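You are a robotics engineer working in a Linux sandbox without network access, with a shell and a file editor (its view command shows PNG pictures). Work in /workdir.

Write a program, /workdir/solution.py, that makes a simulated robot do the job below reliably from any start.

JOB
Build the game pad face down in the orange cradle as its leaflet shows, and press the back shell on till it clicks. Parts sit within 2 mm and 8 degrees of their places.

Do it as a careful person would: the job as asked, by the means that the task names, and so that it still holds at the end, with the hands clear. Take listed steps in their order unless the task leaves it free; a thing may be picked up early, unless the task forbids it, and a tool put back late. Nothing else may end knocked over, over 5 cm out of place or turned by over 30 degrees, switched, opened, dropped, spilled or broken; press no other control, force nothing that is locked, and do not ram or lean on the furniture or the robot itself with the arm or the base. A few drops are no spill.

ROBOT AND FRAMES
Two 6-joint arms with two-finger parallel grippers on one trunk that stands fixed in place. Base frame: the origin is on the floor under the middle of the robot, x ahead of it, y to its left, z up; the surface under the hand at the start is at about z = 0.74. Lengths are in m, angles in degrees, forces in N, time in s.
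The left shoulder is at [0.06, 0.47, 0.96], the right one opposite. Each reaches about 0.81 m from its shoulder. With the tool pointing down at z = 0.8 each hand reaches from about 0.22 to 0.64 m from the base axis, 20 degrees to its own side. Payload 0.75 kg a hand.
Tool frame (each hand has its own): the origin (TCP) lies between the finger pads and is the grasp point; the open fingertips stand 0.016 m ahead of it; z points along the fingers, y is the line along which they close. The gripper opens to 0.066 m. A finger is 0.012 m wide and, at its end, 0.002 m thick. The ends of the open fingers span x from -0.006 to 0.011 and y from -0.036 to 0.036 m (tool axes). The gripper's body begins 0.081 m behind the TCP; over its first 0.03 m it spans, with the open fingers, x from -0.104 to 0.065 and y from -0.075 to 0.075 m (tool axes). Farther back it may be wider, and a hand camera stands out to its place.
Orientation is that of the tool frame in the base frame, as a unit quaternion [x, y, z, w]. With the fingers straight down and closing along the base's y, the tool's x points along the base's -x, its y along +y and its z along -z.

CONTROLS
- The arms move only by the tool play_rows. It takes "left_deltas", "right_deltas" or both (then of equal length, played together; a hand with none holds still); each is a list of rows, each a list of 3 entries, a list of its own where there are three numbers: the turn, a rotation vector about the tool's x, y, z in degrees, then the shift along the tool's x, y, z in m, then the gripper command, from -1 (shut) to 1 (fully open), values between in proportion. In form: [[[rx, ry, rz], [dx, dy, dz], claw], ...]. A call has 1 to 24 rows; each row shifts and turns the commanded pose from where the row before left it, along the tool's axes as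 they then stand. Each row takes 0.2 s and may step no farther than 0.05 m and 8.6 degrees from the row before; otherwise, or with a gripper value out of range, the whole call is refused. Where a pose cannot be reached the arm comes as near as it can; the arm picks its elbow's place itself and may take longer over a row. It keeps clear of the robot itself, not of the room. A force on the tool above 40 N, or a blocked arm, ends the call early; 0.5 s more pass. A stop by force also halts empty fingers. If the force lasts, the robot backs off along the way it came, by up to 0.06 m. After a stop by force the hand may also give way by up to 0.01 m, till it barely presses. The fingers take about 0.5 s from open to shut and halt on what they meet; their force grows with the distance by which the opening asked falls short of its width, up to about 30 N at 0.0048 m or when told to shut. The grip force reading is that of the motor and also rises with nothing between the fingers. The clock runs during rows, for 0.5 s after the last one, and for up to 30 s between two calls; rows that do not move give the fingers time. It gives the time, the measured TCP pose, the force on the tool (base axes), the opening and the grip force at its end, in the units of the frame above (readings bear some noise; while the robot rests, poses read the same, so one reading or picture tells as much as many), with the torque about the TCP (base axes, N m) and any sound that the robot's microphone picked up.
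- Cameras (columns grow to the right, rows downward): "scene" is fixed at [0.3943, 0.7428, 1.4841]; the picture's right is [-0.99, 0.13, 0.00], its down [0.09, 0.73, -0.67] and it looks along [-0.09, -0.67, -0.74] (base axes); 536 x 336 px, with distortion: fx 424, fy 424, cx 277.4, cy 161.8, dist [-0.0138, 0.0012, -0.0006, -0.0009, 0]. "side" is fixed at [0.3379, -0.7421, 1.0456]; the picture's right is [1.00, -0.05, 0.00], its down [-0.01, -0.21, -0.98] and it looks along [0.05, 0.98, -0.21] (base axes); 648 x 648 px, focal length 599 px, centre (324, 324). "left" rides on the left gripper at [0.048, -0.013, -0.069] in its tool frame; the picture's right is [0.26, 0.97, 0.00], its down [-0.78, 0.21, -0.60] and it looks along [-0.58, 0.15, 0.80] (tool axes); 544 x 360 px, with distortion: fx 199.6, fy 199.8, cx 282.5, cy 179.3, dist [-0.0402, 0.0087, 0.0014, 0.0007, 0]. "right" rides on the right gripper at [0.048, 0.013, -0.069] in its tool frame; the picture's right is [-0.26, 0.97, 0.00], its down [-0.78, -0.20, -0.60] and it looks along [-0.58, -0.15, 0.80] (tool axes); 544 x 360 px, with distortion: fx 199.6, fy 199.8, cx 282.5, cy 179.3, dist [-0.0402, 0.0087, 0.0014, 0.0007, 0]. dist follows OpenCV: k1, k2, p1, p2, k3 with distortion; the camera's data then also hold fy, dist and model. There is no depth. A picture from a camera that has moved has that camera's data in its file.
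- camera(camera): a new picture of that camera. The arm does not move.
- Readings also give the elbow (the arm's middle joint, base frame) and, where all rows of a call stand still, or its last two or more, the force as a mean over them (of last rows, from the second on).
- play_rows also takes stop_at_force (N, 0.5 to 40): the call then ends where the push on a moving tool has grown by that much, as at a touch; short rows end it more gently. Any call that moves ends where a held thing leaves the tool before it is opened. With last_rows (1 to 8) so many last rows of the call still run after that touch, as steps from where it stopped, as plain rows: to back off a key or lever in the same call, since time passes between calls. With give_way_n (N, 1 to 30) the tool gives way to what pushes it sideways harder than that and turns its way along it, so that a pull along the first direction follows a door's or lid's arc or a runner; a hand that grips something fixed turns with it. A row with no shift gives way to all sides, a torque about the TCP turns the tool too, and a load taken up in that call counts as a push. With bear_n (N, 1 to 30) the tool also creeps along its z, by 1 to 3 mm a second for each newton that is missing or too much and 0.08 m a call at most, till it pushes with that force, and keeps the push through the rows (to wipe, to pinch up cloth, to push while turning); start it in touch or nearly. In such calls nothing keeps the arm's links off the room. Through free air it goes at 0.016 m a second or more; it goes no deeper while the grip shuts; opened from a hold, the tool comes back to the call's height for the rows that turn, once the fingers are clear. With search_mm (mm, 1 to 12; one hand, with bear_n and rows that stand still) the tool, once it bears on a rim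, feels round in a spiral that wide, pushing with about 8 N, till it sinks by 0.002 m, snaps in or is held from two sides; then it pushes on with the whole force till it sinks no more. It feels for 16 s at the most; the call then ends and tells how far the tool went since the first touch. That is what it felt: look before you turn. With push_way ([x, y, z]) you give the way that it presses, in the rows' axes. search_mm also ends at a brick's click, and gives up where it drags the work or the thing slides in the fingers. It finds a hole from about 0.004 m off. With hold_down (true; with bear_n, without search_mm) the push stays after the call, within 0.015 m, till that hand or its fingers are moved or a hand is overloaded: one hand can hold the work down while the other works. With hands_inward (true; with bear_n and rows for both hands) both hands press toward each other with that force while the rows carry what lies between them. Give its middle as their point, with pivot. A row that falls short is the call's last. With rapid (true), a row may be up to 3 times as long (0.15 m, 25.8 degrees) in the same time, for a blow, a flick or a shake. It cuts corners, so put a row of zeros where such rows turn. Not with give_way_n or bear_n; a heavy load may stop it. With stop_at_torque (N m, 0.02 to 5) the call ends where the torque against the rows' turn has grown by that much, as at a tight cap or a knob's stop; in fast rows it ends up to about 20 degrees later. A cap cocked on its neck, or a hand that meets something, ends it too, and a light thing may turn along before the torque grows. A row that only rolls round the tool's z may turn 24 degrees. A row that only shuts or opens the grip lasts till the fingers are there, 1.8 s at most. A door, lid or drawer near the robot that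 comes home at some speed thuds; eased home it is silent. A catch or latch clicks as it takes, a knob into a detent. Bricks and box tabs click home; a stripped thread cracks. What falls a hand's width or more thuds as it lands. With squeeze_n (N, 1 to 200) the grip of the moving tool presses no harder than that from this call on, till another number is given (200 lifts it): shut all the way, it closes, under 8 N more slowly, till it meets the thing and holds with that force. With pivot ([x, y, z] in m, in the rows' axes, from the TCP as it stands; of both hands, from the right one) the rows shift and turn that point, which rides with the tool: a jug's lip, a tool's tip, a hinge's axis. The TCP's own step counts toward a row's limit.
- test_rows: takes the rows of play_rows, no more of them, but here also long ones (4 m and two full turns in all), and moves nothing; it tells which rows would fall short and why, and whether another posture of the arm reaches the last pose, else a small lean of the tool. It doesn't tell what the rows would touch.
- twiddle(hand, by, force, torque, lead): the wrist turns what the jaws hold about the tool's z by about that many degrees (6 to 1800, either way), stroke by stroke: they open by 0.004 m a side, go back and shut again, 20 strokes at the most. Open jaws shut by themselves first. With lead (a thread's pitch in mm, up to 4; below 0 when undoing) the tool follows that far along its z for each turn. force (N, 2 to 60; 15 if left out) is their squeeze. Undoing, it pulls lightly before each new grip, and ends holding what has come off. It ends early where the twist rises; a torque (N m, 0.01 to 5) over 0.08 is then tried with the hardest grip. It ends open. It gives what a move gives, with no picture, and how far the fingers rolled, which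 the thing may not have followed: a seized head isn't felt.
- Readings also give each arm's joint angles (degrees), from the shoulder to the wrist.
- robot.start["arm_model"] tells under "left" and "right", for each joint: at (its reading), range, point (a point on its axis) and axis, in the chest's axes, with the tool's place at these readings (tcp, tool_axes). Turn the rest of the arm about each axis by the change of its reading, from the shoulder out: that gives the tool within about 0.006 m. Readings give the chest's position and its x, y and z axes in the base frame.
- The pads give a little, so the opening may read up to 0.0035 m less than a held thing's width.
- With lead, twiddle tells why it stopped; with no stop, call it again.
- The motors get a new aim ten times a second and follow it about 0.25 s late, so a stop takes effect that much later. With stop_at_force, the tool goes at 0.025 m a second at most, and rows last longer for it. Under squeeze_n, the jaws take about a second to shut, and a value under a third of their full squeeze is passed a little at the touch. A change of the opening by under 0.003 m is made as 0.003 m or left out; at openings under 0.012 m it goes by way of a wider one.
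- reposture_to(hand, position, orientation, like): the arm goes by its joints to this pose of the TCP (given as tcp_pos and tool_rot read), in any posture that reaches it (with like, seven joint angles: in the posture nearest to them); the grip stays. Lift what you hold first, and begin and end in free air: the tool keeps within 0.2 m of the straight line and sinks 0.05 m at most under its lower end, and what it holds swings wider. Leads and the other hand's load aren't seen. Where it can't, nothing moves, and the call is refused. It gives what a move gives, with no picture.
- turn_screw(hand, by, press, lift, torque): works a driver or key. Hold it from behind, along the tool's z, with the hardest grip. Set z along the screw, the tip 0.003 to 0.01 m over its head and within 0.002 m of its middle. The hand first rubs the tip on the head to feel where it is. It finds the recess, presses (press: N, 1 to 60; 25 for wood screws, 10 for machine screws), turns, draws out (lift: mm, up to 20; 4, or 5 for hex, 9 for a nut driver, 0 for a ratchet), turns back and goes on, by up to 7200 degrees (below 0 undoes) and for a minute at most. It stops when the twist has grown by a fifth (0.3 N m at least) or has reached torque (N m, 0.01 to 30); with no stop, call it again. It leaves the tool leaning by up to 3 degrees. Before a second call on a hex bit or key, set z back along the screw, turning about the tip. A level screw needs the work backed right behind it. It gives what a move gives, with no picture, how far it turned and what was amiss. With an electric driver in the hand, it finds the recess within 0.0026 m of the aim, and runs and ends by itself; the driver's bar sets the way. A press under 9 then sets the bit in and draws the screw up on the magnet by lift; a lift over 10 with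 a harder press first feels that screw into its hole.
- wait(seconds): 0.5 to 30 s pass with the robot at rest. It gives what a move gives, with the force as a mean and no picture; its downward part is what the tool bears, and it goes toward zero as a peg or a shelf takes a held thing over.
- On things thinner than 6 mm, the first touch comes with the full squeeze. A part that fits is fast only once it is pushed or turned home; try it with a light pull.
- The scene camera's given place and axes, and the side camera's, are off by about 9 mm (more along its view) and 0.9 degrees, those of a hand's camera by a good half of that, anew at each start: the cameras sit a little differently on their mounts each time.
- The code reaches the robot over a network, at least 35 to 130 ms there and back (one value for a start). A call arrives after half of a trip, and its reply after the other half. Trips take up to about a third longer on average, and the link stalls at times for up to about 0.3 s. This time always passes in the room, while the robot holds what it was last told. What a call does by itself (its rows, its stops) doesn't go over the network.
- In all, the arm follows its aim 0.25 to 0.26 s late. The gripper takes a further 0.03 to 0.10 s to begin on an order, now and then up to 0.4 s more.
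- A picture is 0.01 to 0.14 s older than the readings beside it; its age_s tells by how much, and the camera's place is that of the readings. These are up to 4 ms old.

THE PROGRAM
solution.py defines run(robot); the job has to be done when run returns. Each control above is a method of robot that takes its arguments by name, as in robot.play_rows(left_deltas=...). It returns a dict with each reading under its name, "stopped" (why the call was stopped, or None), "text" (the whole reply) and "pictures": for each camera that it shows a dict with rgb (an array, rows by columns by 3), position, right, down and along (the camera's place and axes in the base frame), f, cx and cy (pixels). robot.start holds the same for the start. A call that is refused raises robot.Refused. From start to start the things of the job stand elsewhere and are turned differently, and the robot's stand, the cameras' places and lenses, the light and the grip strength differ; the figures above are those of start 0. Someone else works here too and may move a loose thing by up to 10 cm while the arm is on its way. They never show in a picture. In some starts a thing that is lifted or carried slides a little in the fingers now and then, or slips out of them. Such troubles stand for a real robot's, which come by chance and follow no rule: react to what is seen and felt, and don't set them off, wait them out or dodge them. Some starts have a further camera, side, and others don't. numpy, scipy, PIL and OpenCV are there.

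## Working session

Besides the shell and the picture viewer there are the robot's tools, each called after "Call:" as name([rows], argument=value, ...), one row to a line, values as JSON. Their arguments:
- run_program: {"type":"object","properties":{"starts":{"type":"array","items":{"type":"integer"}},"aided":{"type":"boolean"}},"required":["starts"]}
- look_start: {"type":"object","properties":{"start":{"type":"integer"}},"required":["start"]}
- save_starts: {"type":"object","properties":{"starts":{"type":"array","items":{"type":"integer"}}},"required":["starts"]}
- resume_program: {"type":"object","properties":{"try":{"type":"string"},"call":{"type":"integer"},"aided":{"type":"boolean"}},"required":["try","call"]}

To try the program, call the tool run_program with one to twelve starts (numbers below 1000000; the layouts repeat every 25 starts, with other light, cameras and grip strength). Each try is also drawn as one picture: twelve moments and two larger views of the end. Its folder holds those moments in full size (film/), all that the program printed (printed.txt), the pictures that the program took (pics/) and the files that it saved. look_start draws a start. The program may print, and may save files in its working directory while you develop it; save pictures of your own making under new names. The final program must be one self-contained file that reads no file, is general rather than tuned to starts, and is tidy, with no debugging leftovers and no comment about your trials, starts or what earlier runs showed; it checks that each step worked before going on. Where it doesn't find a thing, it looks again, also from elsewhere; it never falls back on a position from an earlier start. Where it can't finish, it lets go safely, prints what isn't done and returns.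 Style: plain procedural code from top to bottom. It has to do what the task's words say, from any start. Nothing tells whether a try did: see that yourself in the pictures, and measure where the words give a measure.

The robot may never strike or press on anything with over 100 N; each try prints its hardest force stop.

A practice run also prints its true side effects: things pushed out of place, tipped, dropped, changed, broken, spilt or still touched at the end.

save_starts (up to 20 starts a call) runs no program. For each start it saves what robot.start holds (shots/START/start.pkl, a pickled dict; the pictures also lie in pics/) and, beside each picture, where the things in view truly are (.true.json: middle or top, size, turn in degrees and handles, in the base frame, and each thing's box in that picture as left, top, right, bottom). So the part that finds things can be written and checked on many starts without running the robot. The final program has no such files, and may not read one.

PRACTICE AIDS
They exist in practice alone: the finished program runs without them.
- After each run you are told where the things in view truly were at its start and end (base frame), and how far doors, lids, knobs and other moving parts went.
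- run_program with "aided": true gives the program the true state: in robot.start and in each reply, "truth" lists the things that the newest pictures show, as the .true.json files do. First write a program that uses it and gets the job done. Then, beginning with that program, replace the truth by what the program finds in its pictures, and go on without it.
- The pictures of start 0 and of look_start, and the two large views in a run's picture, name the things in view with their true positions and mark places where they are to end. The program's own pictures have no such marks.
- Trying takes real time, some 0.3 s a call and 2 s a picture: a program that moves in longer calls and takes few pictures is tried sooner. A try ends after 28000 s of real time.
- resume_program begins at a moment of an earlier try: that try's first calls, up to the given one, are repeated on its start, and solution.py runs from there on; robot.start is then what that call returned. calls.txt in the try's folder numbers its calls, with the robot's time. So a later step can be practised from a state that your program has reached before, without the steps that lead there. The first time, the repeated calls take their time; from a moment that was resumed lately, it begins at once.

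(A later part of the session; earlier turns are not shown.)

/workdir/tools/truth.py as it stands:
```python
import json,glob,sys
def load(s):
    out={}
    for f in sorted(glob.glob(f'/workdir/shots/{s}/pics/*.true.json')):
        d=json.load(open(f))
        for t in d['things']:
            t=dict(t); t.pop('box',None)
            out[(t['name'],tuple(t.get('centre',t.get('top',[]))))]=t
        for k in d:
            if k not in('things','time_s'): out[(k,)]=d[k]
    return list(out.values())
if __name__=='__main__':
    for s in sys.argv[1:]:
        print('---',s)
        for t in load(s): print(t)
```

View /workdir/v/scenes0.png

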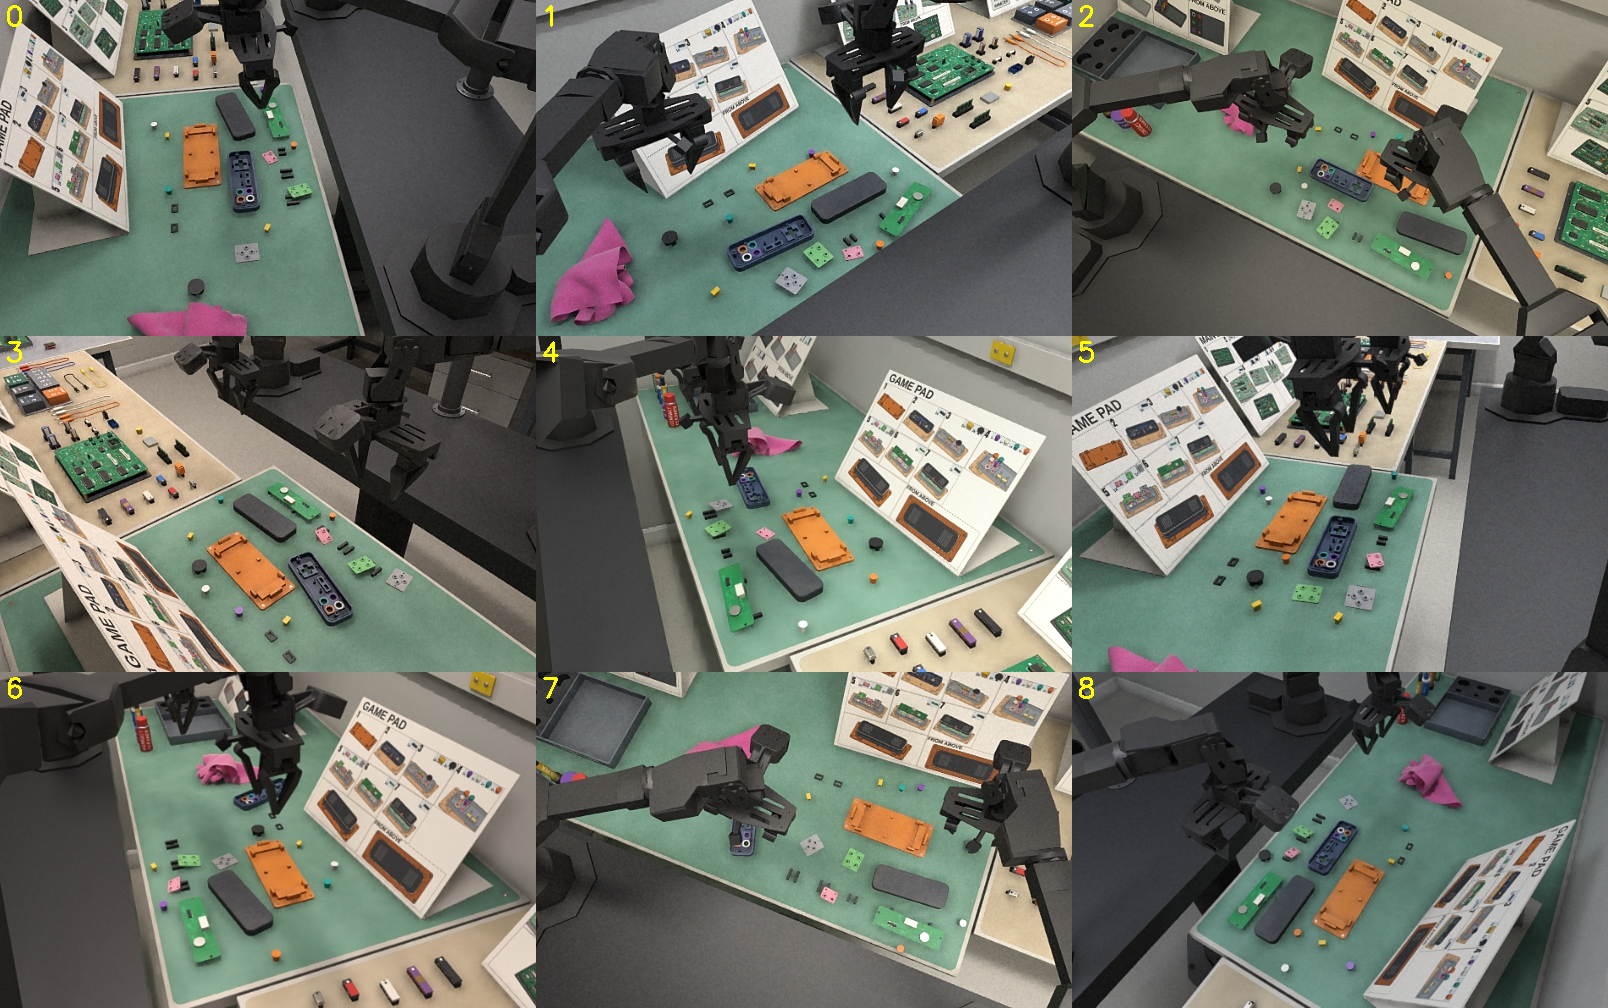

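View /workdir/v/a.png

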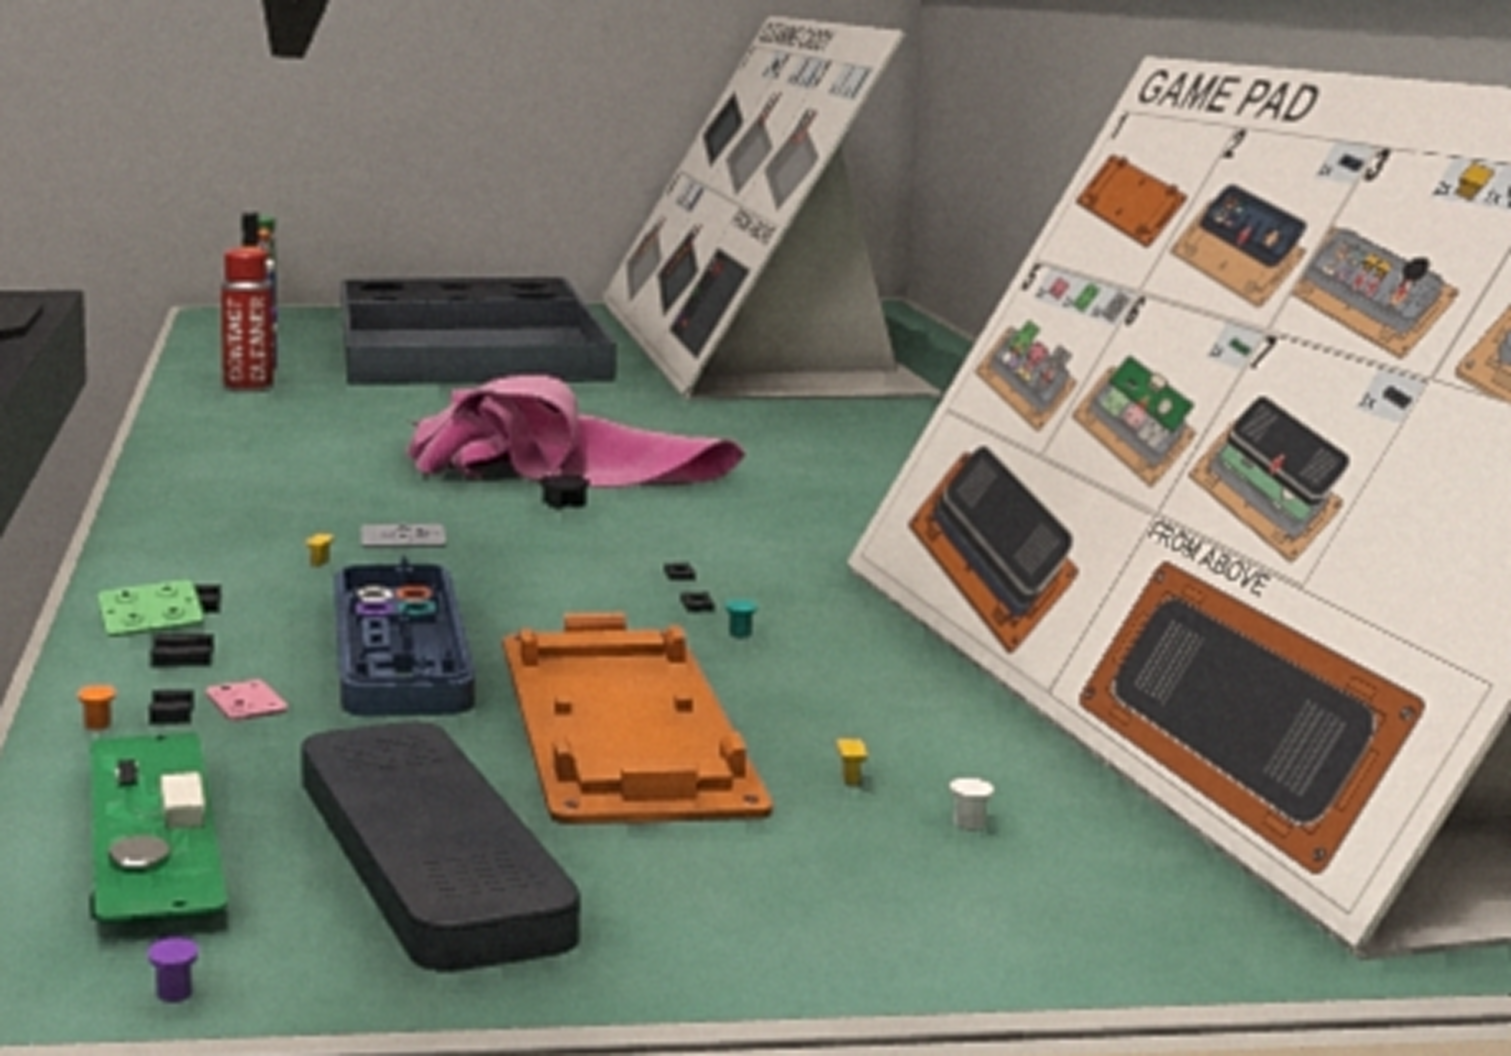

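Call:
look_start(start=7)

```text
time_s: 0.0
left_tcp_pos: [0.2841, 0.0533, 1.0461]
left_tool_rot: [0.003, 1.0, 0.01, -0.006]
left_contact_force: [0.1, -0.7, -0.9]
left_moment: [-0.03, 0.02, -0.01]
left_gripper_width: 0.0659
left_gripper_force: 0.0
left_joint angles: [61.7, 25.0, 0.0, 57.5, 0.1, 98.9, 61.4]
left_elbow: [0.1462, 0.311, 1.2071]
right_tcp_pos: [0.4148, -0.298, 1.0084]
right_tool_rot: [-0.003, 1.0, -0.003, -0.011]
right_contact_force: [0.1, 0.5, 0.1]
right_moment: [-0.02, -0.01, -0.02]
right_gripper_width: 0.0659
right_gripper_force: 0.1
right_joint angles: [25.8, 8.1, 0.0, 89.6, 0.1, 83.6, 25.5]
right_elbow: [0.1509, -0.426, 1.249]
chest position: [0.0001, 0.0001, 0.9598]
chest axes: [[1.0, 0.0, 0.0], [0.0, 1.0, 0.0], [0.0, 0.0, 1.0]]
pictures: runs/003_start7/pics/000_scene.png, runs/003_start7/pics/000_right.png, runs/003_start7/pics/000_left.png, runs/003_start7/pics/000_side.png
```

```bash
cd /workdir && python3 - <<'E'
import sys; sys.path.insert(0,'tools')
from truth import load
import collections
by=collections.defaultdict(list)
for s in range(25):
    for t in load(s):
        by[t['name']].append((s,t))
for n,l in by.items():
    print('==',n,len(l))
    if n in('pad button','menu key'):
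        import numpy as np
        c=np.array([t['centre'] for s,t in l]);print(c.min(0),c.max(0),set(t['tilt'] for s,t in l),set(tuple(t['size']) for s,t in l));continue
    if n in ('clock oscillator','program chip','relay','pink cloth'): print(l[0]);continue
    for s,t in l: print(s,t['centre'],t.get('yaw'),t.get('tilt'),end=' | ')
    print(set(tuple(t.get('size',())) for s,t in l), set(k for s,t in l for k in t))
E
```

```text
== front shell 25
0 [0.373, 0.131, 0.752] -89.0 0 | 1 [0.358, 0.082, 0.752] -96.0 0 | 2 [0.391, 0.059, 0.752] -91.0 0 | 3 [0.437, 0.163, 0.752] -103.0 0 | 4 [0.443, 0.17, 0.752] -94.0 0 | 5 [0.408, 0.096, 0.752] -88.0 0 | 6 [0.535, 0.232, 0.752] 21.0 0 | 7 [0.351, 0.158, 0.752] 19.0 0 | 8 [0.357, 0.136, 0.752] -90.0 0 | 9 [0.431, 0.213, 0.752] -134.0 0 | 10 [0.365, 0.121, 0.752] -84.0 0 | 11 [0.394, 0.083, 0.752] -102.0 0 | 12 [0.461, 0.302, 0.752] 92.0 0 | 13 [0.355, 0.13, 0.752] -79.0 0 | 14 [0.353, 0.037, 0.752] -94.0 0 | 15 [0.391, 0.276, 0.752] 160.0 0 | 16 [0.417, 0.173, 0.752] 143.0 0 | 17 [0.345, 0.008, 0.752] 88.0 0 | 18 [0.46, 0.216, 0.752] -118.0 0 | 19 [0.444, 0.005, 0.752] 45.0 0 | 20 [0.405, 0.075, 0.752] -82.0 0 | 21 [0.486, 0.17, 0.752] -78.0 0 | 22 [0.371, -0.034, 0.752] -98.0 0 | 23 [0.464, 0.294, 0.752] -13.0 0 | 24 [0.426, 0.033, 0.752] -96.0 0 | {(0.168, 0.058, 0.023)} {'tilt', 'yaw', 'name', 'foot_top_z', 'centre', 'size'}
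== direction key 25
0 [0.48, 0.375, 0.747] 54.0 0 | 1 [0.479, 0.237, 0.747] -80.0 0 | 2 [0.294, 0.199, 0.747] 86.0 0 | 3 [0.592, -0.025, 0.747] 121.0 0 | 4 [0.614, -0.145, 0.747] 80.0 0 | 5 [0.51, 0.22, 0.747] 161.0 0 | 6 [0.468, 0.078, 0.747] -91.0 0 | 7 [0.485, -0.361, 0.747] -176.0 0 | 8 [0.225, 0.027, 0.747] -83.0 0 | 9 [0.569, 0.163, 0.747] 116.0 0 | 10 [0.503, 0.241, 0.747] 47.0 0 | 11 [0.563, -0.011, 0.747] -137.0 0 | 12 [0.541, -0.029, 0.747] -41.0 0 | 13 [0.358, 0.373, 0.747] -156.0 0 | 14 [0.367, 0.205, 0.747] -52.0 0 | 15 [0.638, 0.055, 0.747] 26.0 0 | 16 [0.617, -0.079, 0.747] -121.0 0 | 17 [0.415, 0.051, 0.747] -64.0 0 | 18 [0.583, 0.049, 0.747] -19.0 0 | 19 [0.54, 0.189, 0.747] -56.0 0 | 20 [0.609, -0.013, 0.747] 116.0 0 | 21 [0.428, 0.013, 0.747] -172.0 0 | 22 [0.464, 0.058, 0.747] -103.0 0 | 23 [0.302, 0.226, 0.747] 103.0 0 | 24 [0.54, 0.101, 0.747] 2.0 0 | {(0.03, 0.03, 0.015)} {'tilt', 'yaw', 'name', 'foot_top_z', 'centre', 'size'}
== pad button 100
[ 0.209 -0.389  0.747] [0.662 0.279 0.747] {0} {(0.015, 0.015, 0.015)}
== menu key 50
[ 0.223 -0.243  0.747] [0.628 0.353 0.747] {0} {(0.015, 0.01, 0.014)}
== direction contact pad 25
0 [0.382, 0.313, 0.742] -91.0 0 | 1 [0.263, 0.099, 0.75] -70.0 0 | 2 [0.278, 0.1, 0.75] -80.0 0 | 3 [0.301, 0.25, 0.742] -77.0 0 | 4 [0.356, 0.125, 0.746] -73.0 10 | 5 [0.324, 0.216, 0.749] -88.0 21 | 6 [0.369, 0.004, 0.742] -74.0 0 | 7 [0.357, -0.013, 0.742] -128.0 0 | 8 [0.311, 0.294, 0.742] -118.0 0 | 9 [0.365, 0.057, 0.742] -116.0 0 | 10 [0.335, 0.258, 0.742] -112.0 0 | 11 [0.287, 0.16, 0.742] -76.0 0 | 12 [0.383, 0.254, 0.742] -92.0 0 | 13 [0.358, 0.314, 0.742] -87.0 0 | 14 [0.26, 0.121, 0.748] -90.0 17 | 15 [0.425, 0.133, 0.742] -67.0 0 | 16 [0.411, 0.026, 0.742] -101.0 0 | 17 [0.363, 0.147, 0.742] -88.0 0 | 18 [0.321, 0.145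, 0.742] -115.0 0 | 19 [0.375, 0.141, 0.742] -78.0 0 | 20 [0.401, 0.22, 0.742] -65.0 0 | 21 [0.36, 0.152, 0.742] -68.0 0 | 22 [0.326, 0.108, 0.742] -61.0 0 | 23 [0.366, 0.201, 0.742] -110.0 0 | 24 [0.318, 0.082, 0.748] -101.0 16 | {(0.038, 0.046, 0.004)} {'tilt', 'yaw', 'name', 'foot_top_z', 'centre', 'size'}
== button contact pad 25
0 [0.254, 0.179, 0.748] -77.0 14 | 1 [0.279, 0.027, 0.75] -87.0 0 | 2 [0.261, 0.032, 0.75] -102.0 0 | 3 [0.335, 0.178, 0.748] -105.0 14 | 4 [0.326, 0.035, 0.75] -71.0 0 | 5 [0.414, 0.223, 0.742] -84.0 0 | 6 [0.297, 0.027, 0.748] -95.0 13 | 7 [0.359, -0.116, 0.742] -96.0 0 | 8 [0.263, 0.14, 0.749] -94.0 20 | 9 [0.293, 0.099, 0.748] -89.0 16 | 10 [0.286, 0.165, 0.742] -85.0 0 | 11 [0.249, 0.026, 0.748] -80.0 13 | 12 [0.365, 0.176, 0.742] -54.0 0 | 13 [0.249, 0.161, 0.742] -90.0 0 | 14 [0.272, 0.045, 0.748] -87.0 16 | 15 [0.411, 0.059, 0.742] -69.0 0 | 16 [0.331, -0.026, 0.75] -95.0 0 | 17 [0.271, 0.01, 0.749] -90.0 23 | 18 [0.339, 0.061, 0.742] -74.0 0 | 19 [0.305, 0.034, 0.749] -94.0 21 | 20 [0.299, 0.077, 0.748] -93.0 14 | 21 [0.33, 0.034, 0.75] -127.0 0 | 22 [0.287, -0.002, 0.748] -81.0 14 | 23 [0.349, 0.093, 0.747] -89.0 13 | 24 [0.334, 0.018, 0.75] -103.0 0 | {(0.038, 0.046, 0.004)} {'tilt', 'yaw', 'name', 'foot_top_z', 'centre', 'size'}
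== menu contact pad 25
0 [0.304, 0.068, 0.742] -69.0 0 | 1 [0.247, -0.031, 0.742] -111.0 0 | 2 [0.323, 0.041, 0.742] -94.0 0 | 3 [0.336, 0.071, 0.748] -96.0 20 | 4 [0.418, -0.013, 0.742] -66.0 0 | 5 [0.321, 0.12, 0.75] -64.0 0 | 6 [0.254, -0.037, 0.747] -100.0 21 | 7 [0.261, -0.094, 0.748] -93.0 19 | 8 [0.278, 0.07, 0.749] -96.0 21 | 9 [0.26, -0.011, 0.742] -82.0 0 | 10 [0.255, 0.057, 0.747] -93.0 22 | 11 [0.266, -0.049, 0.75] -86.0 0 | 12 [0.232, 0.035, 0.742] -91.0 0 | 13 [0.272, 0.038, 0.748] -80.0 18 | 14 [0.254, -0.011, 0.742] -88.0 0 | 15 [0.321, 0.01, 0.75] -126.0 0 | 16 [0.323, -0.095, 0.75] -90.0 0 | 17 [0.35, -0.128, 0.742] -106.0 0 | 18 [0.25, 0.087, 0.747] -110.0 22 | 19 [0.366, -0.111, 0.742] -96.0 0 | 20 [0.33, 0.019, 0.749] -99.0 21 | 21 [0.332, -0.044, 0.75] -106.0 0 | 22 [0.25, -0.092, 0.746] -100.0 18 | 23 [0.311, -0.011, 0.748] -104.0 20 | 24 [0.32, -0.054, 0.75] -100.0 0 | {(0.036, 0.026, 0.004)} {'tilt', 'yaw', 'name', 'foot_top_z', 'centre', 'size'}
== pad circuit board 25
0 [0.275, -0.066, 0.753] -83.0 0 | 1 [0.265, -0.186, 0.753] -73.0 0 | 2 [0.278, -0.161, 0.753] -95.0 0 | 3 [0.311, -0.062, 0.753] -88.0 0 | 4 [0.305, -0.166, 0.753] -97.0 14 | 5 [0.321, -0.061, 0.753] -97.0 0 | 6 [0.274, -0.167, 0.753] -89.0 0 | 7 [0.258, -0.282, 0.753] -91.0 0 | 8 [0.281, -0.08, 0.753] -91.0 0 | 9 [0.246, -0.161, 0.75] -90.0 14 | 10 [0.248, -0.063, 0.751] -88.0 13 | 11 [0.268, -0.2, 0.753] -100.0 0 | 12 [0.298, -0.056, 0.751] -92.0 14 | 13 [0.267, -0.093, 0.753] -85.0 0 | 14 [0.273, -0.18, 0.753] -90.0 0 | 15 [0.313, -0.117, 0.753] -86.0 0 | 16 [0.317, -0.265, 0.753] -88.0 5 | 17 [0.26, -0.181, 0.753] -89.0 0 | 18 [0.279, -0.114, 0.753] -101.0 0 | 19 [0.302, -0.21, 0.752] -94.0 14 | 20 [0.298, -0.139, 0.751] -98.0 11 | 21 [0.323, -0.18, 0.753] -90.0 0 | 22 [0.248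, -0.216, 0.751] -85.0 12 | 23 [0.314, -0.155, 0.753] -93.0 0 | 24 [0.328, -0.2, 0.753] -79.0 0 | {(0.153, 0.043, 0.011)} {'tilt', 'yaw', 'name', 'foot_top_z', 'centre', 'size'}
== back shell 25
0 [0.375, -0.085, 0.748] -76.0 0 | 1 [0.358, -0.111, 0.748] 88.0 0 | 2 [0.362, -0.204, 0.748] -85.0 0 | 3 [0.401, -0.061, 0.748] -84.0 0 | 4 [0.42, -0.14, 0.748] -79.0 0 | 5 [0.428, -0.116, 0.748] -87.0 0 | 6 [0.362, -0.127, 0.748] -76.0 0 | 7 [0.346, -0.256, 0.748] 94.0 0 | 8 [0.353, -0.065, 0.748] -90.0 0 | 9 [0.35, -0.2, 0.748] -96.0 0 | 10 [0.358, -0.09, 0.748] 84.0 0 | 11 [0.367, -0.147, 0.748] -82.0 0 | 12 [0.37, -0.068, 0.748] -88.0 0 | 13 [0.374, -0.083, 0.748] -85.0 0 | 14 [0.352, -0.189, 0.748] -96.0 0 | 15 [0.405, -0.069, 0.748] -94.0 0 | 16 [0.393, -0.209, 0.748] -90.0 0 | 17 [0.406, -0.232, 0.748] -150.0 0 | 18 [0.375, -0.11, 0.748] -81.0 0 | 19 [0.406, -0.253, 0.748] -95.0 0 | 20 [0.413, -0.12, 0.748] -90.0 0 | 21 [0.423, -0.174, 0.748] -68.0 0 | 22 [0.346, -0.247, 0.748] -87.0 0 | 23 [0.41, -0.045, 0.748] -90.0 0 | 24 [0.414, -0.177, 0.748] -90.0 0 | {(0.168, 0.058, 0.017)} {'tilt', 'yaw', 'name', 'foot_top_z', 'centre', 'size'}
== clock oscillator 25
(0, {'name': 'clock oscillator', 'centre': [0.415, -0.275, 0.751], 'size': [0.021, 0.012, 0.011], 'yaw': -90.0, 'tilt': 0, 'foot_top_z': [0.746, 0.757]})
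== program chip 22
(0, {'name': 'program chip', 'centre': [0.47, -0.275, 0.749], 'size': [0.031, 0.016, 0.008], 'yaw': -90.0, 'tilt': 0, 'foot_top_z': [0.746, 0.753]})
== relay 14
(0, {'name': 'relay', 'centre': [0.415, -0.34, 0.758], 'size': [0.028, 0.015, 0.024], 'yaw': -90.0, 'tilt': 0, 'foot_top_z': [0.746, 0.77]})
== pink cloth 10
(1, {'name': 'pink cloth', 'centre': [0.466, 0.383, 0.759], 'corners': [[0.402, 0.338, 0.745], [0.597, 0.32, 0.757], [0.597, 0.32, 0.757], [0.428, 0.467, 0.76]], 'top_z': 0.795, 'own_corners': [[0.438, 0.345, 0.741], [0.393, 0.415, 0.76], [0.396, 0.358, 0.757], [0.597, 0.32, 0.757]], 'lies_open': 0.23})
== leaflet 2
1 [0.729, 0.019, 0.873] -77.0 0 | 18 [0.738, 0.035, 0.873] -90.0 0 | {(0.42, 0.193, 0.265)} {'tilt', 'yaw', 'name', 'foot_top_z', 'centre', 'size'}
== sound chip 1
7 [0.525, -0.5, 0.749] -90.0 0 | {(0.036, 0.016, 0.008)} {'tilt', 'yaw', 'name', 'foot_top_z', 'centre', 'size'}
```

View /workdir/runs/003_start7/pics/000_scene.png

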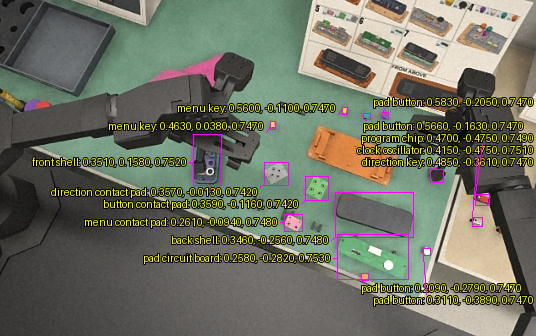

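View /workdir/v/scenes1.png

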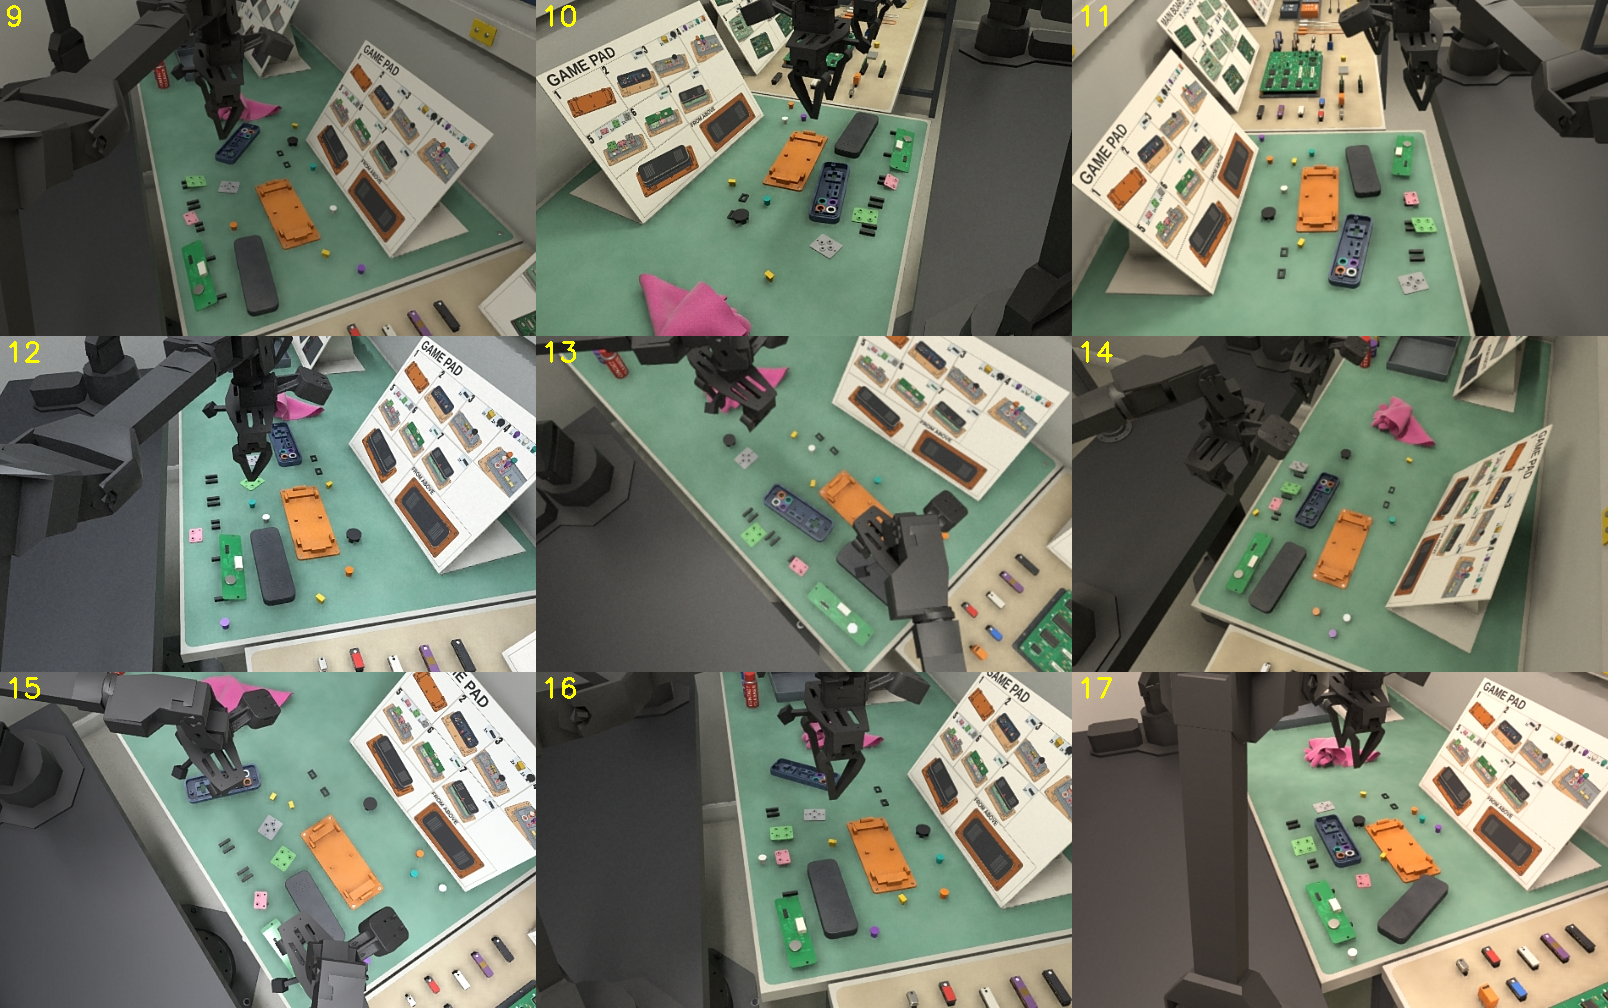

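View /workdir/v/scenes2.png

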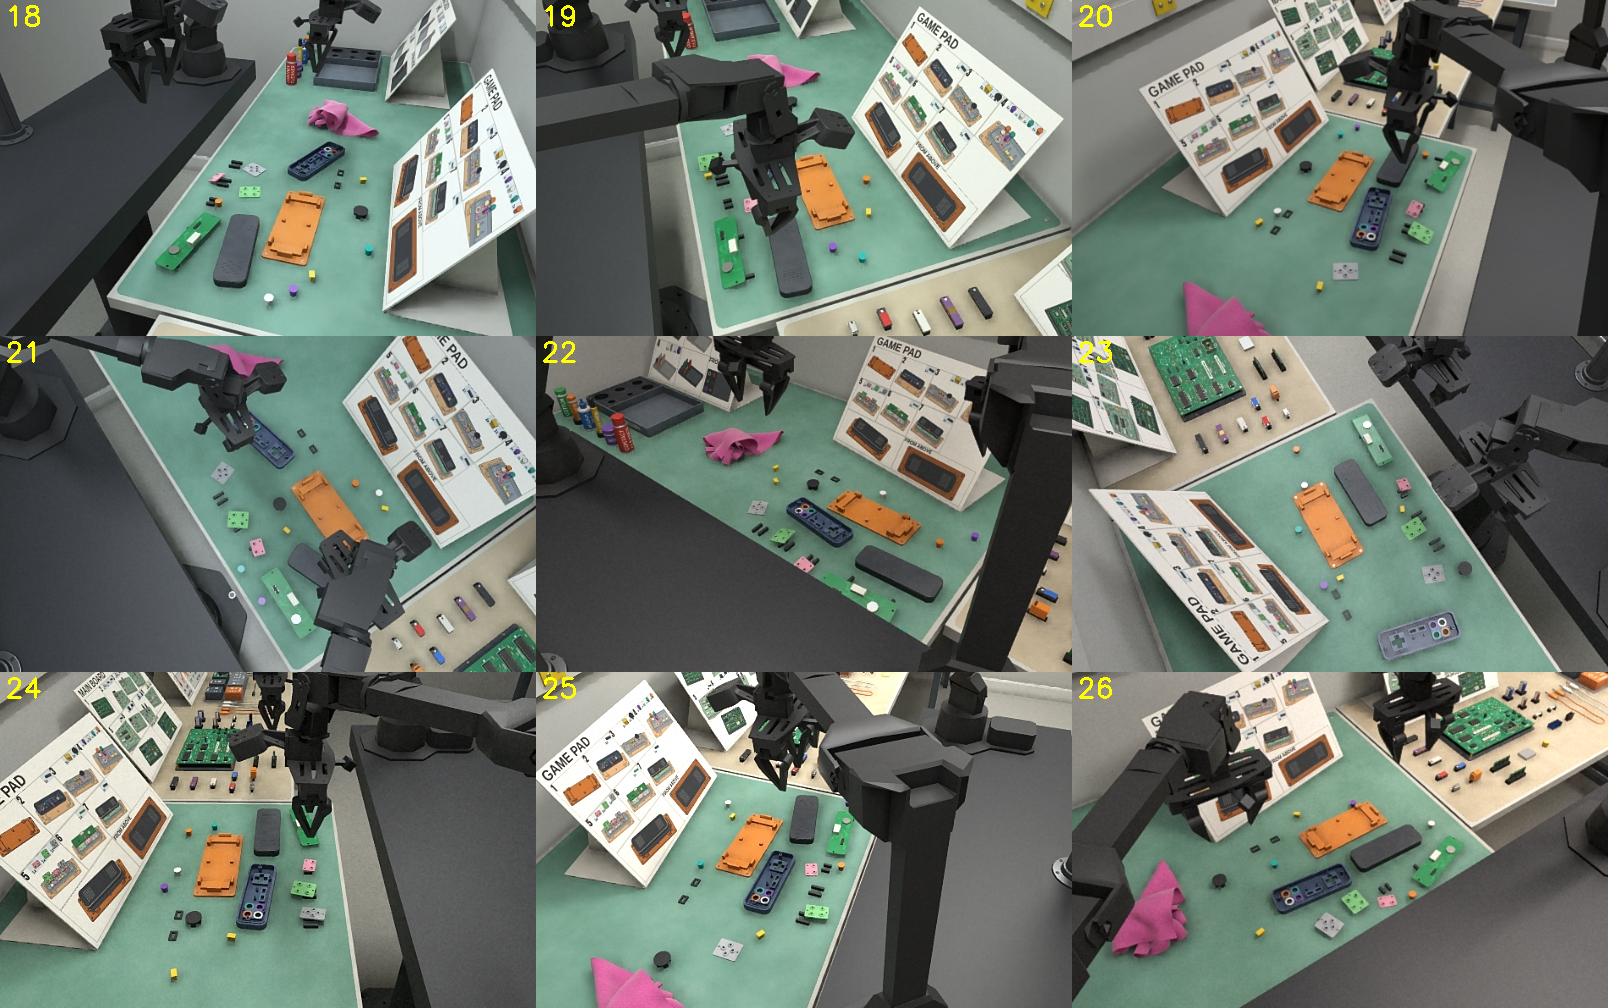

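```bash
cd /workdir && cat > solution.py <<'E'
import numpy as np, pickle, time, os, sys
from scipy.spatial.transform import Rotation as Rot

def pose(r,h):
    return np.array(r[h+'_tcp_pos']), Rot.from_quat(r[h+'_tool_rot']).as_matrix()
DOWN=np.diag([-1.,1,-1])
def rows_to(p,R,p1,R1,claw,step=0.04,ast=7):
    rv=Rot.from_matrix(R.T@R1).as_rotvec()
    n=int(max(1,np.ceil(np.linalg.norm(p1-p)/step),np.ceil(np.degrees(np.linalg.norm(rv))/ast)))
    rows=[];Rc=R
    for i in range(n):
        rows.append([list(np.degrees(rv/n)),list(Rc.T@(p1-p)/n),claw])
        Rc=Rc@Rot.from_rotvec(rv/n).as_matrix()
    return rows
def run(robot):
    print(os.getcwd(),os.listdir('.'),sys.version,os.cpu_count())
    r=robot.start
    cmd={h:pose(r,h) for h in('left','right')}
    def show(r,h):
        p,R=pose(r,h)
        print(r['time_s'],r['stopped'],'err',np.round((p-cmd[h][0])*1000,1),np.round(Rot.from_matrix(R@cmd[h][1].T).as_rotvec(degrees=True),1),r[h+'_contact_force'],r[h+'_joint angles'],list(r.get('pictures',{})))
    def go(h,p,R,claw=1):
        p=np.array(p)
        rows=rows_to(*cmd[h],p,R,claw)
        t=time.time()
        print(robot.test_rows(**{h+'_deltas':rows})['text'])
        r=robot.play_rows(**{h+'_deltas':rows}); cmd[h]=(p,R); show(r,h); print('real',time.time()-t)
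        return r
    r=go('left',[0.35,0.2,0.9],DOWN)
    print(r['text']); print({k:v for k,v in r.items() if k not in('text','pictures')})
    for i in range(3):
        r=robot.play_rows(left_deltas=[[[0,0,0],[0,0,0],1]]); show(r,'left')
    for i in range(8):
        r=go('left',[0.35+0.001*(i+1),0.2,0.9],DOWN)
    for i in range(8):
        r=go('left',[0.358,0.2,0.9+0.001*(i+1)],DOWN)
    t=time.time()
    r=robot.camera(camera='left'); print(r['text'],time.time()-t); print({k:v for k,v in r.items() if k not in('text','pictures')})
    r=go('right',[0.3,-0.3,1.0],DOWN)
    Ry=lambda a:Rot.from_euler('y',a,degrees=True).as_matrix()
    Rz=lambda a:Rot.from_euler('z',a,degrees=True).as_matrix()
    for p in([0.56,0.1,0.98],[0.66,0.12,1.03],[0.66,0.03,1.03],[0.62,0.12,0.95],[0.62,0.03,0.95]):
        r=go('left',p,Rz(-15)@Ry(-55)@DOWN); robot.camera(camera='left')
    r=go('left',[0.35,0.3,1.0],DOWN)
    for p in([0.56,-0.1,1.0],[0.66,-0.15,1.03],[0.66,-0.05,1.03],[0.62,-0.05,0.95]):
        r=go('right',p,Rz(15)@Ry(-55)@DOWN); robot.camera(camera='right')
    r=go('right',[0.3,-0.3,1.0],DOWN)
E
```

```text
(no output)
```

Call:
run_program(starts=[18], aided=true)

```text
start 18: the program ran to its end; ended at 39 s after 71 calls; force stops 0; side effects: none; picture: runs/004_start18/film.png
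truly, at the start (base frame, m): front shell middle [0.46, 0.216, 0.752], turned -118.0 degrees; direction key middle [0.583, 0.049, 0.747], turned -19.0 degrees; pad button middle [0.292, 0.0, 0.747], turned -74.0 degrees; pad button middle [0.609, -0.053, 0.747], turned 175.0 degrees; pad button middle [0.463, -0.205, 0.747], turned 166.0 degrees; pad button middle [0.497, -0.177, 0.747], turned 17.0 degrees; menu key middle [0.577, 0.161, 0.747], turned 21.0 degrees; menu key middle [0.52, -0.138, 0.747], turned -74.0 degrees; direction contact pad middle [0.321, 0.145, 0.742], turned -115.0 degrees; button contact pad middle [0.339, 0.061, 0.742], turned -74.0 degrees; menu contact pad middle [0.25, 0.087, 0.747], turned -110.0 degrees; pad circuit board middle [0.279, -0.114, 0.753], turned -101.0 degrees; back shell middle [0.375, -0.11, 0.748], turned -81.0 degrees; pink cloth middle [0.466, 0.433, 0.759], its own corners [[0.438, 0.394, 0.741], [0.393, 0.465, 0.76], [0.396, 0.407, 0.757], [0.597, 0.369, 0.757]], 23% lying open; leaflet middle [0.738, 0.035, 0.873], turned -90.0 degrees; clock oscillator middle [0.415, -0.325, 0.751], turned -90.0 degrees
truly, at the end (base frame, m): front shell middle [0.46, 0.216, 0.752], turned -118.0 degrees; direction key middle [0.583, 0.049, 0.747], turned -19.0 degrees; pad button middle [0.292, 0.0, 0.747], turned -74.0 degrees; pad button middle [0.609, -0.053, 0.747], turned 175.0 degrees; pad button middle [0.463, -0.205, 0.747], turned 166.0 degrees; pad button middle [0.497, -0.177, 0.747], turned 17.0 degrees; menu key middle [0.577, 0.161, 0.747], turned 21.0 degrees; menu key middle [0.52, -0.138, 0.747], turned -74.0 degrees; direction contact pad middle [0.321, 0.145, 0.742], turned -115.0 degrees; button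 contact pad middle [0.339, 0.061, 0.742], turned -74.0 degrees; menu contact pad middle [0.25, 0.087, 0.747], turned -110.0 degrees; pad circuit board middle [0.279, -0.114, 0.753], turned -101.0 degrees; back shell middle [0.375, -0.11, 0.748], turned -81.0 degrees; clock oscillator middle [0.415, -0.325, 0.751], turned -90.0 degrees; relay middle [0.415, -0.39, 0.758], turned -90.0 degrees; pink cloth middle [0.466, 0.433, 0.759], its own corners [[0.438, 0.394, 0.741], [0.393, 0.465, 0.76], [0.396, 0.407, 0.757], [0.597, 0.369, 0.757]], 23% lying open
011], 'yaw': -90.0, 'tilt': 0, 'foot_top_z': [0.746, 0.757]}, {'name': 'leaflet', 'centre': [0.738, 0.035, 0.873], 'size': [0.42, 0.193, 0.265], 'yaw': -90.0, 'tilt': 0, 'foot_top_z': [0.74, 1.005]}]}
every row is in reach
18.8 None err [-0.1  3.   2.3] [-0.1  0.3  0.1] [2.2, 2.8, 1.1] [35.7, -10.5, 0.0, 112.7, 0.1, 78.1, 35.5] []
real 1.5465185642242432
every row is in reach
21.3 None err [-4.9  0.5 -2.6] [0.4 0.1 0.1] [-3.7, 3.0, 0.2] [44.2, 27.2, 0.0, 83.6, -54.5, 29.6, 68.3] []
real 1.4439606666564941
every row is in reach
22.6 None err [-1.5 -0.7 -1.7] [0.5 0.2 0.2] [-6.4, 4.6, -3.1] [35.1, 40.1, 0.0, 51.4, -27.2, 38.9, 33.5] []
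real 0.6895618438720703
left hand would fall short: row 3 (row 3: the arm is stretched; short by 0.029 m and 0.0 degrees; no clear posture reaches the last pose from here; it does with the tool turned by [-17.0, -18.0, -18.0] degrees about the base axes)
23.9 None err [-0.2 28.1 -0.5] [0.4 0.1 0.2] [-2.8, 1.8, 0.9] [40.0, 59.5, 0.0, 14.4, -24.6, 56.7, 28.9] []
real 0.7516393661499023
every row is in reach
25.6 None err [ -0.1  28.6 -13.4] [0.8 0.8 0.3] [4.9, -3.9, -1.3] [34.9, 34.1, 0.0, 79.7, -50.4, 21.4, 60.1] []
real 0.9008140563964844
every row is in reach
26.9 None err [-1.6 29.3 -2. ] [ 0.3  0.1 -0. ] [-5.2, 5.3, -0.2] [42.7, 44.5, 0.0, 58.8, -44.0, 33.4, 55.4] []
real 0.7932634353637695
every row is in reach
29.6 None err [ 2.  26.3 -2. ] [-0.1 -0.5  0.1] [3.1, -1.8, 0.2] [26.3, -5.4, 0.0, 108.2, -0.1, 76.7, 26.3] []
real 1.5051426887512207
every row is in reach
32.0 None err [-2.1 -5.6 -1.9] [-0.1  1.1 -0.7] [-2.9, -3.1, 0.1] [43.5, 25.8, 0.0, 81.3, -47.8, 31.9, 61.3] []
real 1.3556292057037354
every row is in reach
33.3 None err [-0.5 -1.2 -4.8] [ 0.1  0.8 -0.4] [-6.8, -3.3, -2.2] [32.0, 35.8, 0.0, 59.2, -24.8, 34.7, 31.4] []
real 0.7335667610168457
right hand would fall short: row 3 (row 3: the arm is stretched; short by 0.01 m and 0.0 degrees; no clear posture reaches the last pose from here; it does with the tool turned by [17.0, -18.0, 17.0] degrees about the base axes)
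34.6 None err [-0.7 -7.5 -5.4] [ 0.1  0.9 -0.1] [-2.7, -2.5, 0.5] [39.9, 59.5, 0.0, 15.0, -24.1, 56.7, 29.4] []
real 0.7359879016876221
every row is in reach
36.0 None err [  0.4 -10.2 -19. ] [-0.6  1.6 -0.6] [6.5, 6.1, -1.1] [42.4, 46.3, 0.0, 57.8, -42.7, 33.7, 54.9] []
real 0.8472068309783936
every row is in reach
38.9 None err [ 2.3 -5.   0.3] [ 0.3 -0.5  0. ] [2.2, 2.0, 1.2] [34.2, -11.4, 0.0, 114.1, 0.1, 76.8, 34.1] []
real 1.4913649559020996
```

```bash
cd /workdir && ls runs/004_start18 runs/004_start18/pics; cut -c1-400 runs/004_start18/printed.txt | grep -v '^real' | grep -v 'every row' | head -70; grep '^real' runs/004_start18/printed.txt | head -5; head -5 runs/004_start18/calls.txt | cut -c1-300
```

```text
runs/004_start18:
calls.txt
film
film.png
pics
printed.txt
solution.py

runs/004_start18/pics:
000_left.json
000_left.png
000_right.json
000_right.png
000_scene.json
000_scene.png
000_side.json
000_side.png
041_left.json
041_left.png
047_left.json
047_left.png
050_left.json
050_left.png
053_left.json
053_left.png
056_left.json
056_left.png
060_left.json
060_left.png
066_right.json
066_right.png
069_right.json
069_right.png
072_right.json
072_right.png
075_right.json
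075_right.png
/workdir/runs/004_start18 ['.link', 'solution.py', 'printed.txt', 'pics'] 3.13.15 (main, Aug  5 2026, 12:25:43) [GCC 15.3.0] 2
1.4 None err [ 1.5 -1.6 -4. ] [ 0.3  0.1 -0.5] [3.5, -2.3, -1.7] [43.1, 14.8, 0.0, 102.9, -0.2, 62.8, 42.7] []
time_s: 1.4
left_tcp_pos: [0.3515, 0.1984, 0.896]
left_tool_rot: [0.004, 1.0, 0.003, -0.001]
left_contact_force: [3.5, -2.3, -1.7]
left_moment: [0.01, 0.04, -0.01]
left_gripper_width: 0.066
left_gripper_force: 0.0
left_joint angles: [43.1, 14.8, 0.0, 102.9, -0.2, 62.8, 42.7]
left_elbow: [0.1579, 0.3781, 1.2348]
right_tcp_pos: [0.2673, -0.1104, 1.0625]
right_tool_rot: [-0.002, 1.0, -0.009, -0.005]
right_contact_force: [1.5, 1.8, 0.9]
right_moment: [-0.04, 0.01, 0.0]
right_gripper_width: 0.066
right_gripper_force: 0.0
right_joint angles: [60.0, 11.8, 0.0, 74.2, 0.0, 95.1, 59.8]
right_elbow: [0.12, -0.3661, 1.2411]
left joints allow a turn about the tool's z of: [210.0, -130.0]
chest position: [0.0001, -0.0002, 0.96]
chest axes: [[1.0, 0.0, 0.0], [0.0, 1.0, 0.0], [0.0, 0.0, 1.0]]
{'stopped': None, 'time_s': 1.4, 'left_tcp_pos': [0.3515, 0.1984, 0.896], 'left_tool_rot': [0.004, 1.0, 0.003, -0.001], 'left_contact_force': [3.5, -2.3, -1.7], 'left_moment': [0.01, 0.04, -0.01], 'left_gripper_width': 0.066, 'left_gripper_force': 0.0, 'left_joint angles': [43.1, 14.8, 0.0, 102.9, -0.2, 62.8, 42.7], 'left_elbow': [0.1579, 0.3781, 1.2348], 'right_tcp_pos': [0.2673, -0.1104, 1.0625]
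2.2 None err [ 1.4 -1.5 -4.2] [ 0.3  0.  -0.1] [2.0, -1.7, -0.3] [43.1, 14.7, 0.0, 103.0, -0.2, 62.6, 43.0] []
3.0 None err [ 1.4 -1.5 -4.2] [ 0.3  0.  -0.1] [2.6, -2.7, -0.1] [43.1, 14.7, 0.0, 103.0, -0.2, 62.6, 43.0] []
3.8 None err [ 1.4 -1.5 -4.2] [ 0.3  0.  -0.1] [3.8, -1.5, -0.2] [43.1, 14.7, 0.0, 103.0, -0.2, 62.6, 43.0] []
4.6 None err [ 0.2 -1.3 -4.2] [ 0.3  0.1 -0.1] [2.1, -1.0, -0.7] [43.1, 14.7, 0.0, 103.0, -0.2, 62.6, 43.0] []
5.4 None err [-1.3 -1.  -4.1] [ 0.5  0.2 -0.1] [0.5, -1.0, -1.7] [43.1, 14.7, 0.0, 103.0, -0.2, 62.8, 43.0] []
6.2 None err [-1.9 -0.6 -4.1] [ 0.5  0.2 -0.1] [0.2, -0.5, -1.5] [43.0, 14.7, 0.0, 103.0, -0.2, 62.8, 43.0] []
7.0 None err [-2.6  0.2 -4.2] [0.6 0.3 0.1] [-0.8, 0.9, -2.0] [42.9, 14.7, 0.0, 103.0, -0.2, 62.9, 43.0] []
7.8 None err [-2.7  0.8 -3.9] [0.5 0.3 0.1] [-2.2, 0.3, -0.8] [42.8, 14.7, 0.0, 103.0, -0.2, 62.9, 42.9] []
8.7 None err [-2.9  0.4 -2.6] [0.5 0.2 0. ] [-1.9, 1.4, -1.5] [42.7, 14.7, 0.0, 102.7, -0.2, 63.1, 42.8] []
9.5 None err [-3.   0.9 -2.5] [0.3 0.2 0. ] [-1.5, 2.1, -1.7] [42.6, 14.7, 0.0, 102.7, -0.2, 63.1, 42.6] []
10.3 None err [-2.1  0.8 -1.1] [0.3 0.  0. ] [-2.4, 2.1, -0.5] [42.4, 14.7, 0.0, 102.4, -0.2, 63.1, 42.5] []
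11.2 None err [-2.5  1.2 -2.1] [0.3 0.1 0. ] [-2.2, 1.8, -1.0] [42.4, 14.7, 0.0, 102.4, -0.2, 63.3, 42.5] []
12.0 None err [-2.6  1.4 -2.5] [0.3 0.2 0. ] [-2.7, 2.2, -1.1] [42.4, 14.7, 0.0, 102.3, -0.2, 63.5, 42.5] []
12.8 None err [-2.7  1.4 -3.5] [0.5 0.2 0. ] [-1.3, 0.3, -0.7] [42.4, 14.7, 0.0, 102.3, -0.2, 63.6, 42.5] []
13.6 None err [-3.1  1.8 -4.5] [0.6 0.3 0. ] [-0.8, 0.7, -1.2] [42.4, 14.7, 0.0, 102.3, -0.2, 63.7, 42.5] []
14.4 None err [-2.6  1.6 -4.6] [0.6 0.3 0. ] [-1.2, 0.6, -1.4] [42.3, 14.7, 0.0, 102.1, -0.2, 63.9, 42.4] []
15.3 None err [-2.8  1.7 -5.4] [0.6 0.5 0. ] [-1.5, 0.3, -2.0] [42.3, 14.7, 0.0, 102.0, -0.2, 64.1, 42.4] []
16.1 None err [-3.   1.9 -6.1] [0.7 0.5 0. ] [-0.5, 1.0, -2.5] [42.3, 14.7, 0.0, 102.0, -0.2, 64.2, 42.4] []
16.9 None err [-3.   1.9 -7.1] [0.7 0.5 0. ] [-0.5, 0.7, -1.6] [42.3, 14.7, 0.0, 102.0, -0.2, 64.2, 42.4] []
taken 0.39168810844421387
{'stopped': None, 'taken': '', 'truth': [{'name': 'front shell', 'centre': [0.46, 0.216, 0.752], 'size': [0.168, 0.058, 0.023], 'yaw': -118.0, 'tilt': 0, 'foot_top_z': [0.74, 0.763]}, {'name': 'direction key', 'centre': [0.583, 0.049, 0.747], 'size': [0.03, 0.03, 0.015], 'yaw': -19.0, 'tilt': 0, 'foot_top_z': [0.74, 0.755]}, {'name': 'pad button', 'centre': [0.292, 0.0, 0.747], 'size': [0.015, 0.0
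18.8 None err [-0.1  3.   2.3] [-0.1  0.3  0.1] [2.2, 2.8, 1.1] [35.7, -10.5, 0.0, 112.7, 0.1, 78.1, 35.5] []
21.3 None err [-4.9  0.5 -2.6] [0.4 0.1 0.1] [-3.7, 3.0, 0.2] [44.2, 27.2, 0.0, 83.6, -54.5, 29.6, 68.3] []
22.6 None err [-1.5 -0.7 -1.7] [0.5 0.2 0.2] [-6.4, 4.6, -3.1] [35.1, 40.1, 0.0, 51.4, -27.2, 38.9, 33.5] []
left hand would fall short: row 3 (row 3: the arm is stretched; short by 0.029 m and 0.0 degrees; no clear posture reaches the last pose from here; it does with the tool turned by [-17.0, -18.0, -18.0] degrees about the base axes)
23.9 None err [-0.2 28.1 -0.5] [0.4 0.1 0.2] [-2.8, 1.8, 0.9] [40.0, 59.5, 0.0, 14.4, -24.6, 56.7, 28.9] []
25.6 None err [ -0.1  28.6 -13.4] [0.8 0.8 0.3] [4.9, -3.9, -1.3] [34.9, 34.1, 0.0, 79.7, -50.4, 21.4, 60.1] []
26.9 None err [-1.6 29.3 -2. ] [ 0.3  0.1 -0. ] [-5.2, 5.3, -0.2] [42.7, 44.5, 0.0, 58.8, -44.0, 33.4, 55.4] []
29.6 None err [ 2.  26.3 -2. ] [-0.1 -0.5  0.1] [3.1, -1.8, 0.2] [26.3, -5.4, 0.0, 108.2, -0.1, 76.7, 26.3] []
32.0 None err [-2.1 -5.6 -1.9] [-0.1  1.1 -0.7] [-2.9, -3.1, 0.1] [43.5, 25.8, 0.0, 81.3, -47.8, 31.9, 61.3] []
33.3 None err [-0.5 -1.2 -4.8] [ 0.1  0.8 -0.4] [-6.8, -3.3, -2.2] [32.0, 35.8, 0.0, 59.2, -24.8, 34.7, 31.4] []
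right hand would fall short: row 3 (row 3: the arm is stretched; short by 0.01 m and 0.0 degrees; no clear posture reaches the last pose from here; it does with the tool turned by [17.0, -18.0, 17.0] degrees about the base axes)
34.6 None err [-0.7 -7.5 -5.4] [ 0.1  0.9 -0.1] [-2.7, -2.5, 0.5] [39.9, 59.5, 0.0, 15.0, -24.1, 56.7, 29.4] []
36.0 None err [  0.4 -10.2 -19. ] [-0.6  1.6 -0.6] [6.5, 6.1, -1.1] [42.4, 46.3, 0.0, 57.8, -42.7, 33.7, 54.9] []
38.9 None err [ 2.3 -5.   0.3] [ 0.3 -0.5  0. ] [2.2, 2.0, 1.2] [34.2, -11.4, 0.0, 114.1, 0.1, 76.8, 34.1] []
real 0.8776319026947021
real 0.48428773880004883
real 2.0621492862701416
real 0.7547876834869385
real 0.5088906288146973
1 0.1 s test_rows
2 1.4 s play_rows
3 2.2 s play_rows
4 3.0 s play_rows
5 3.8 s play_rows
```

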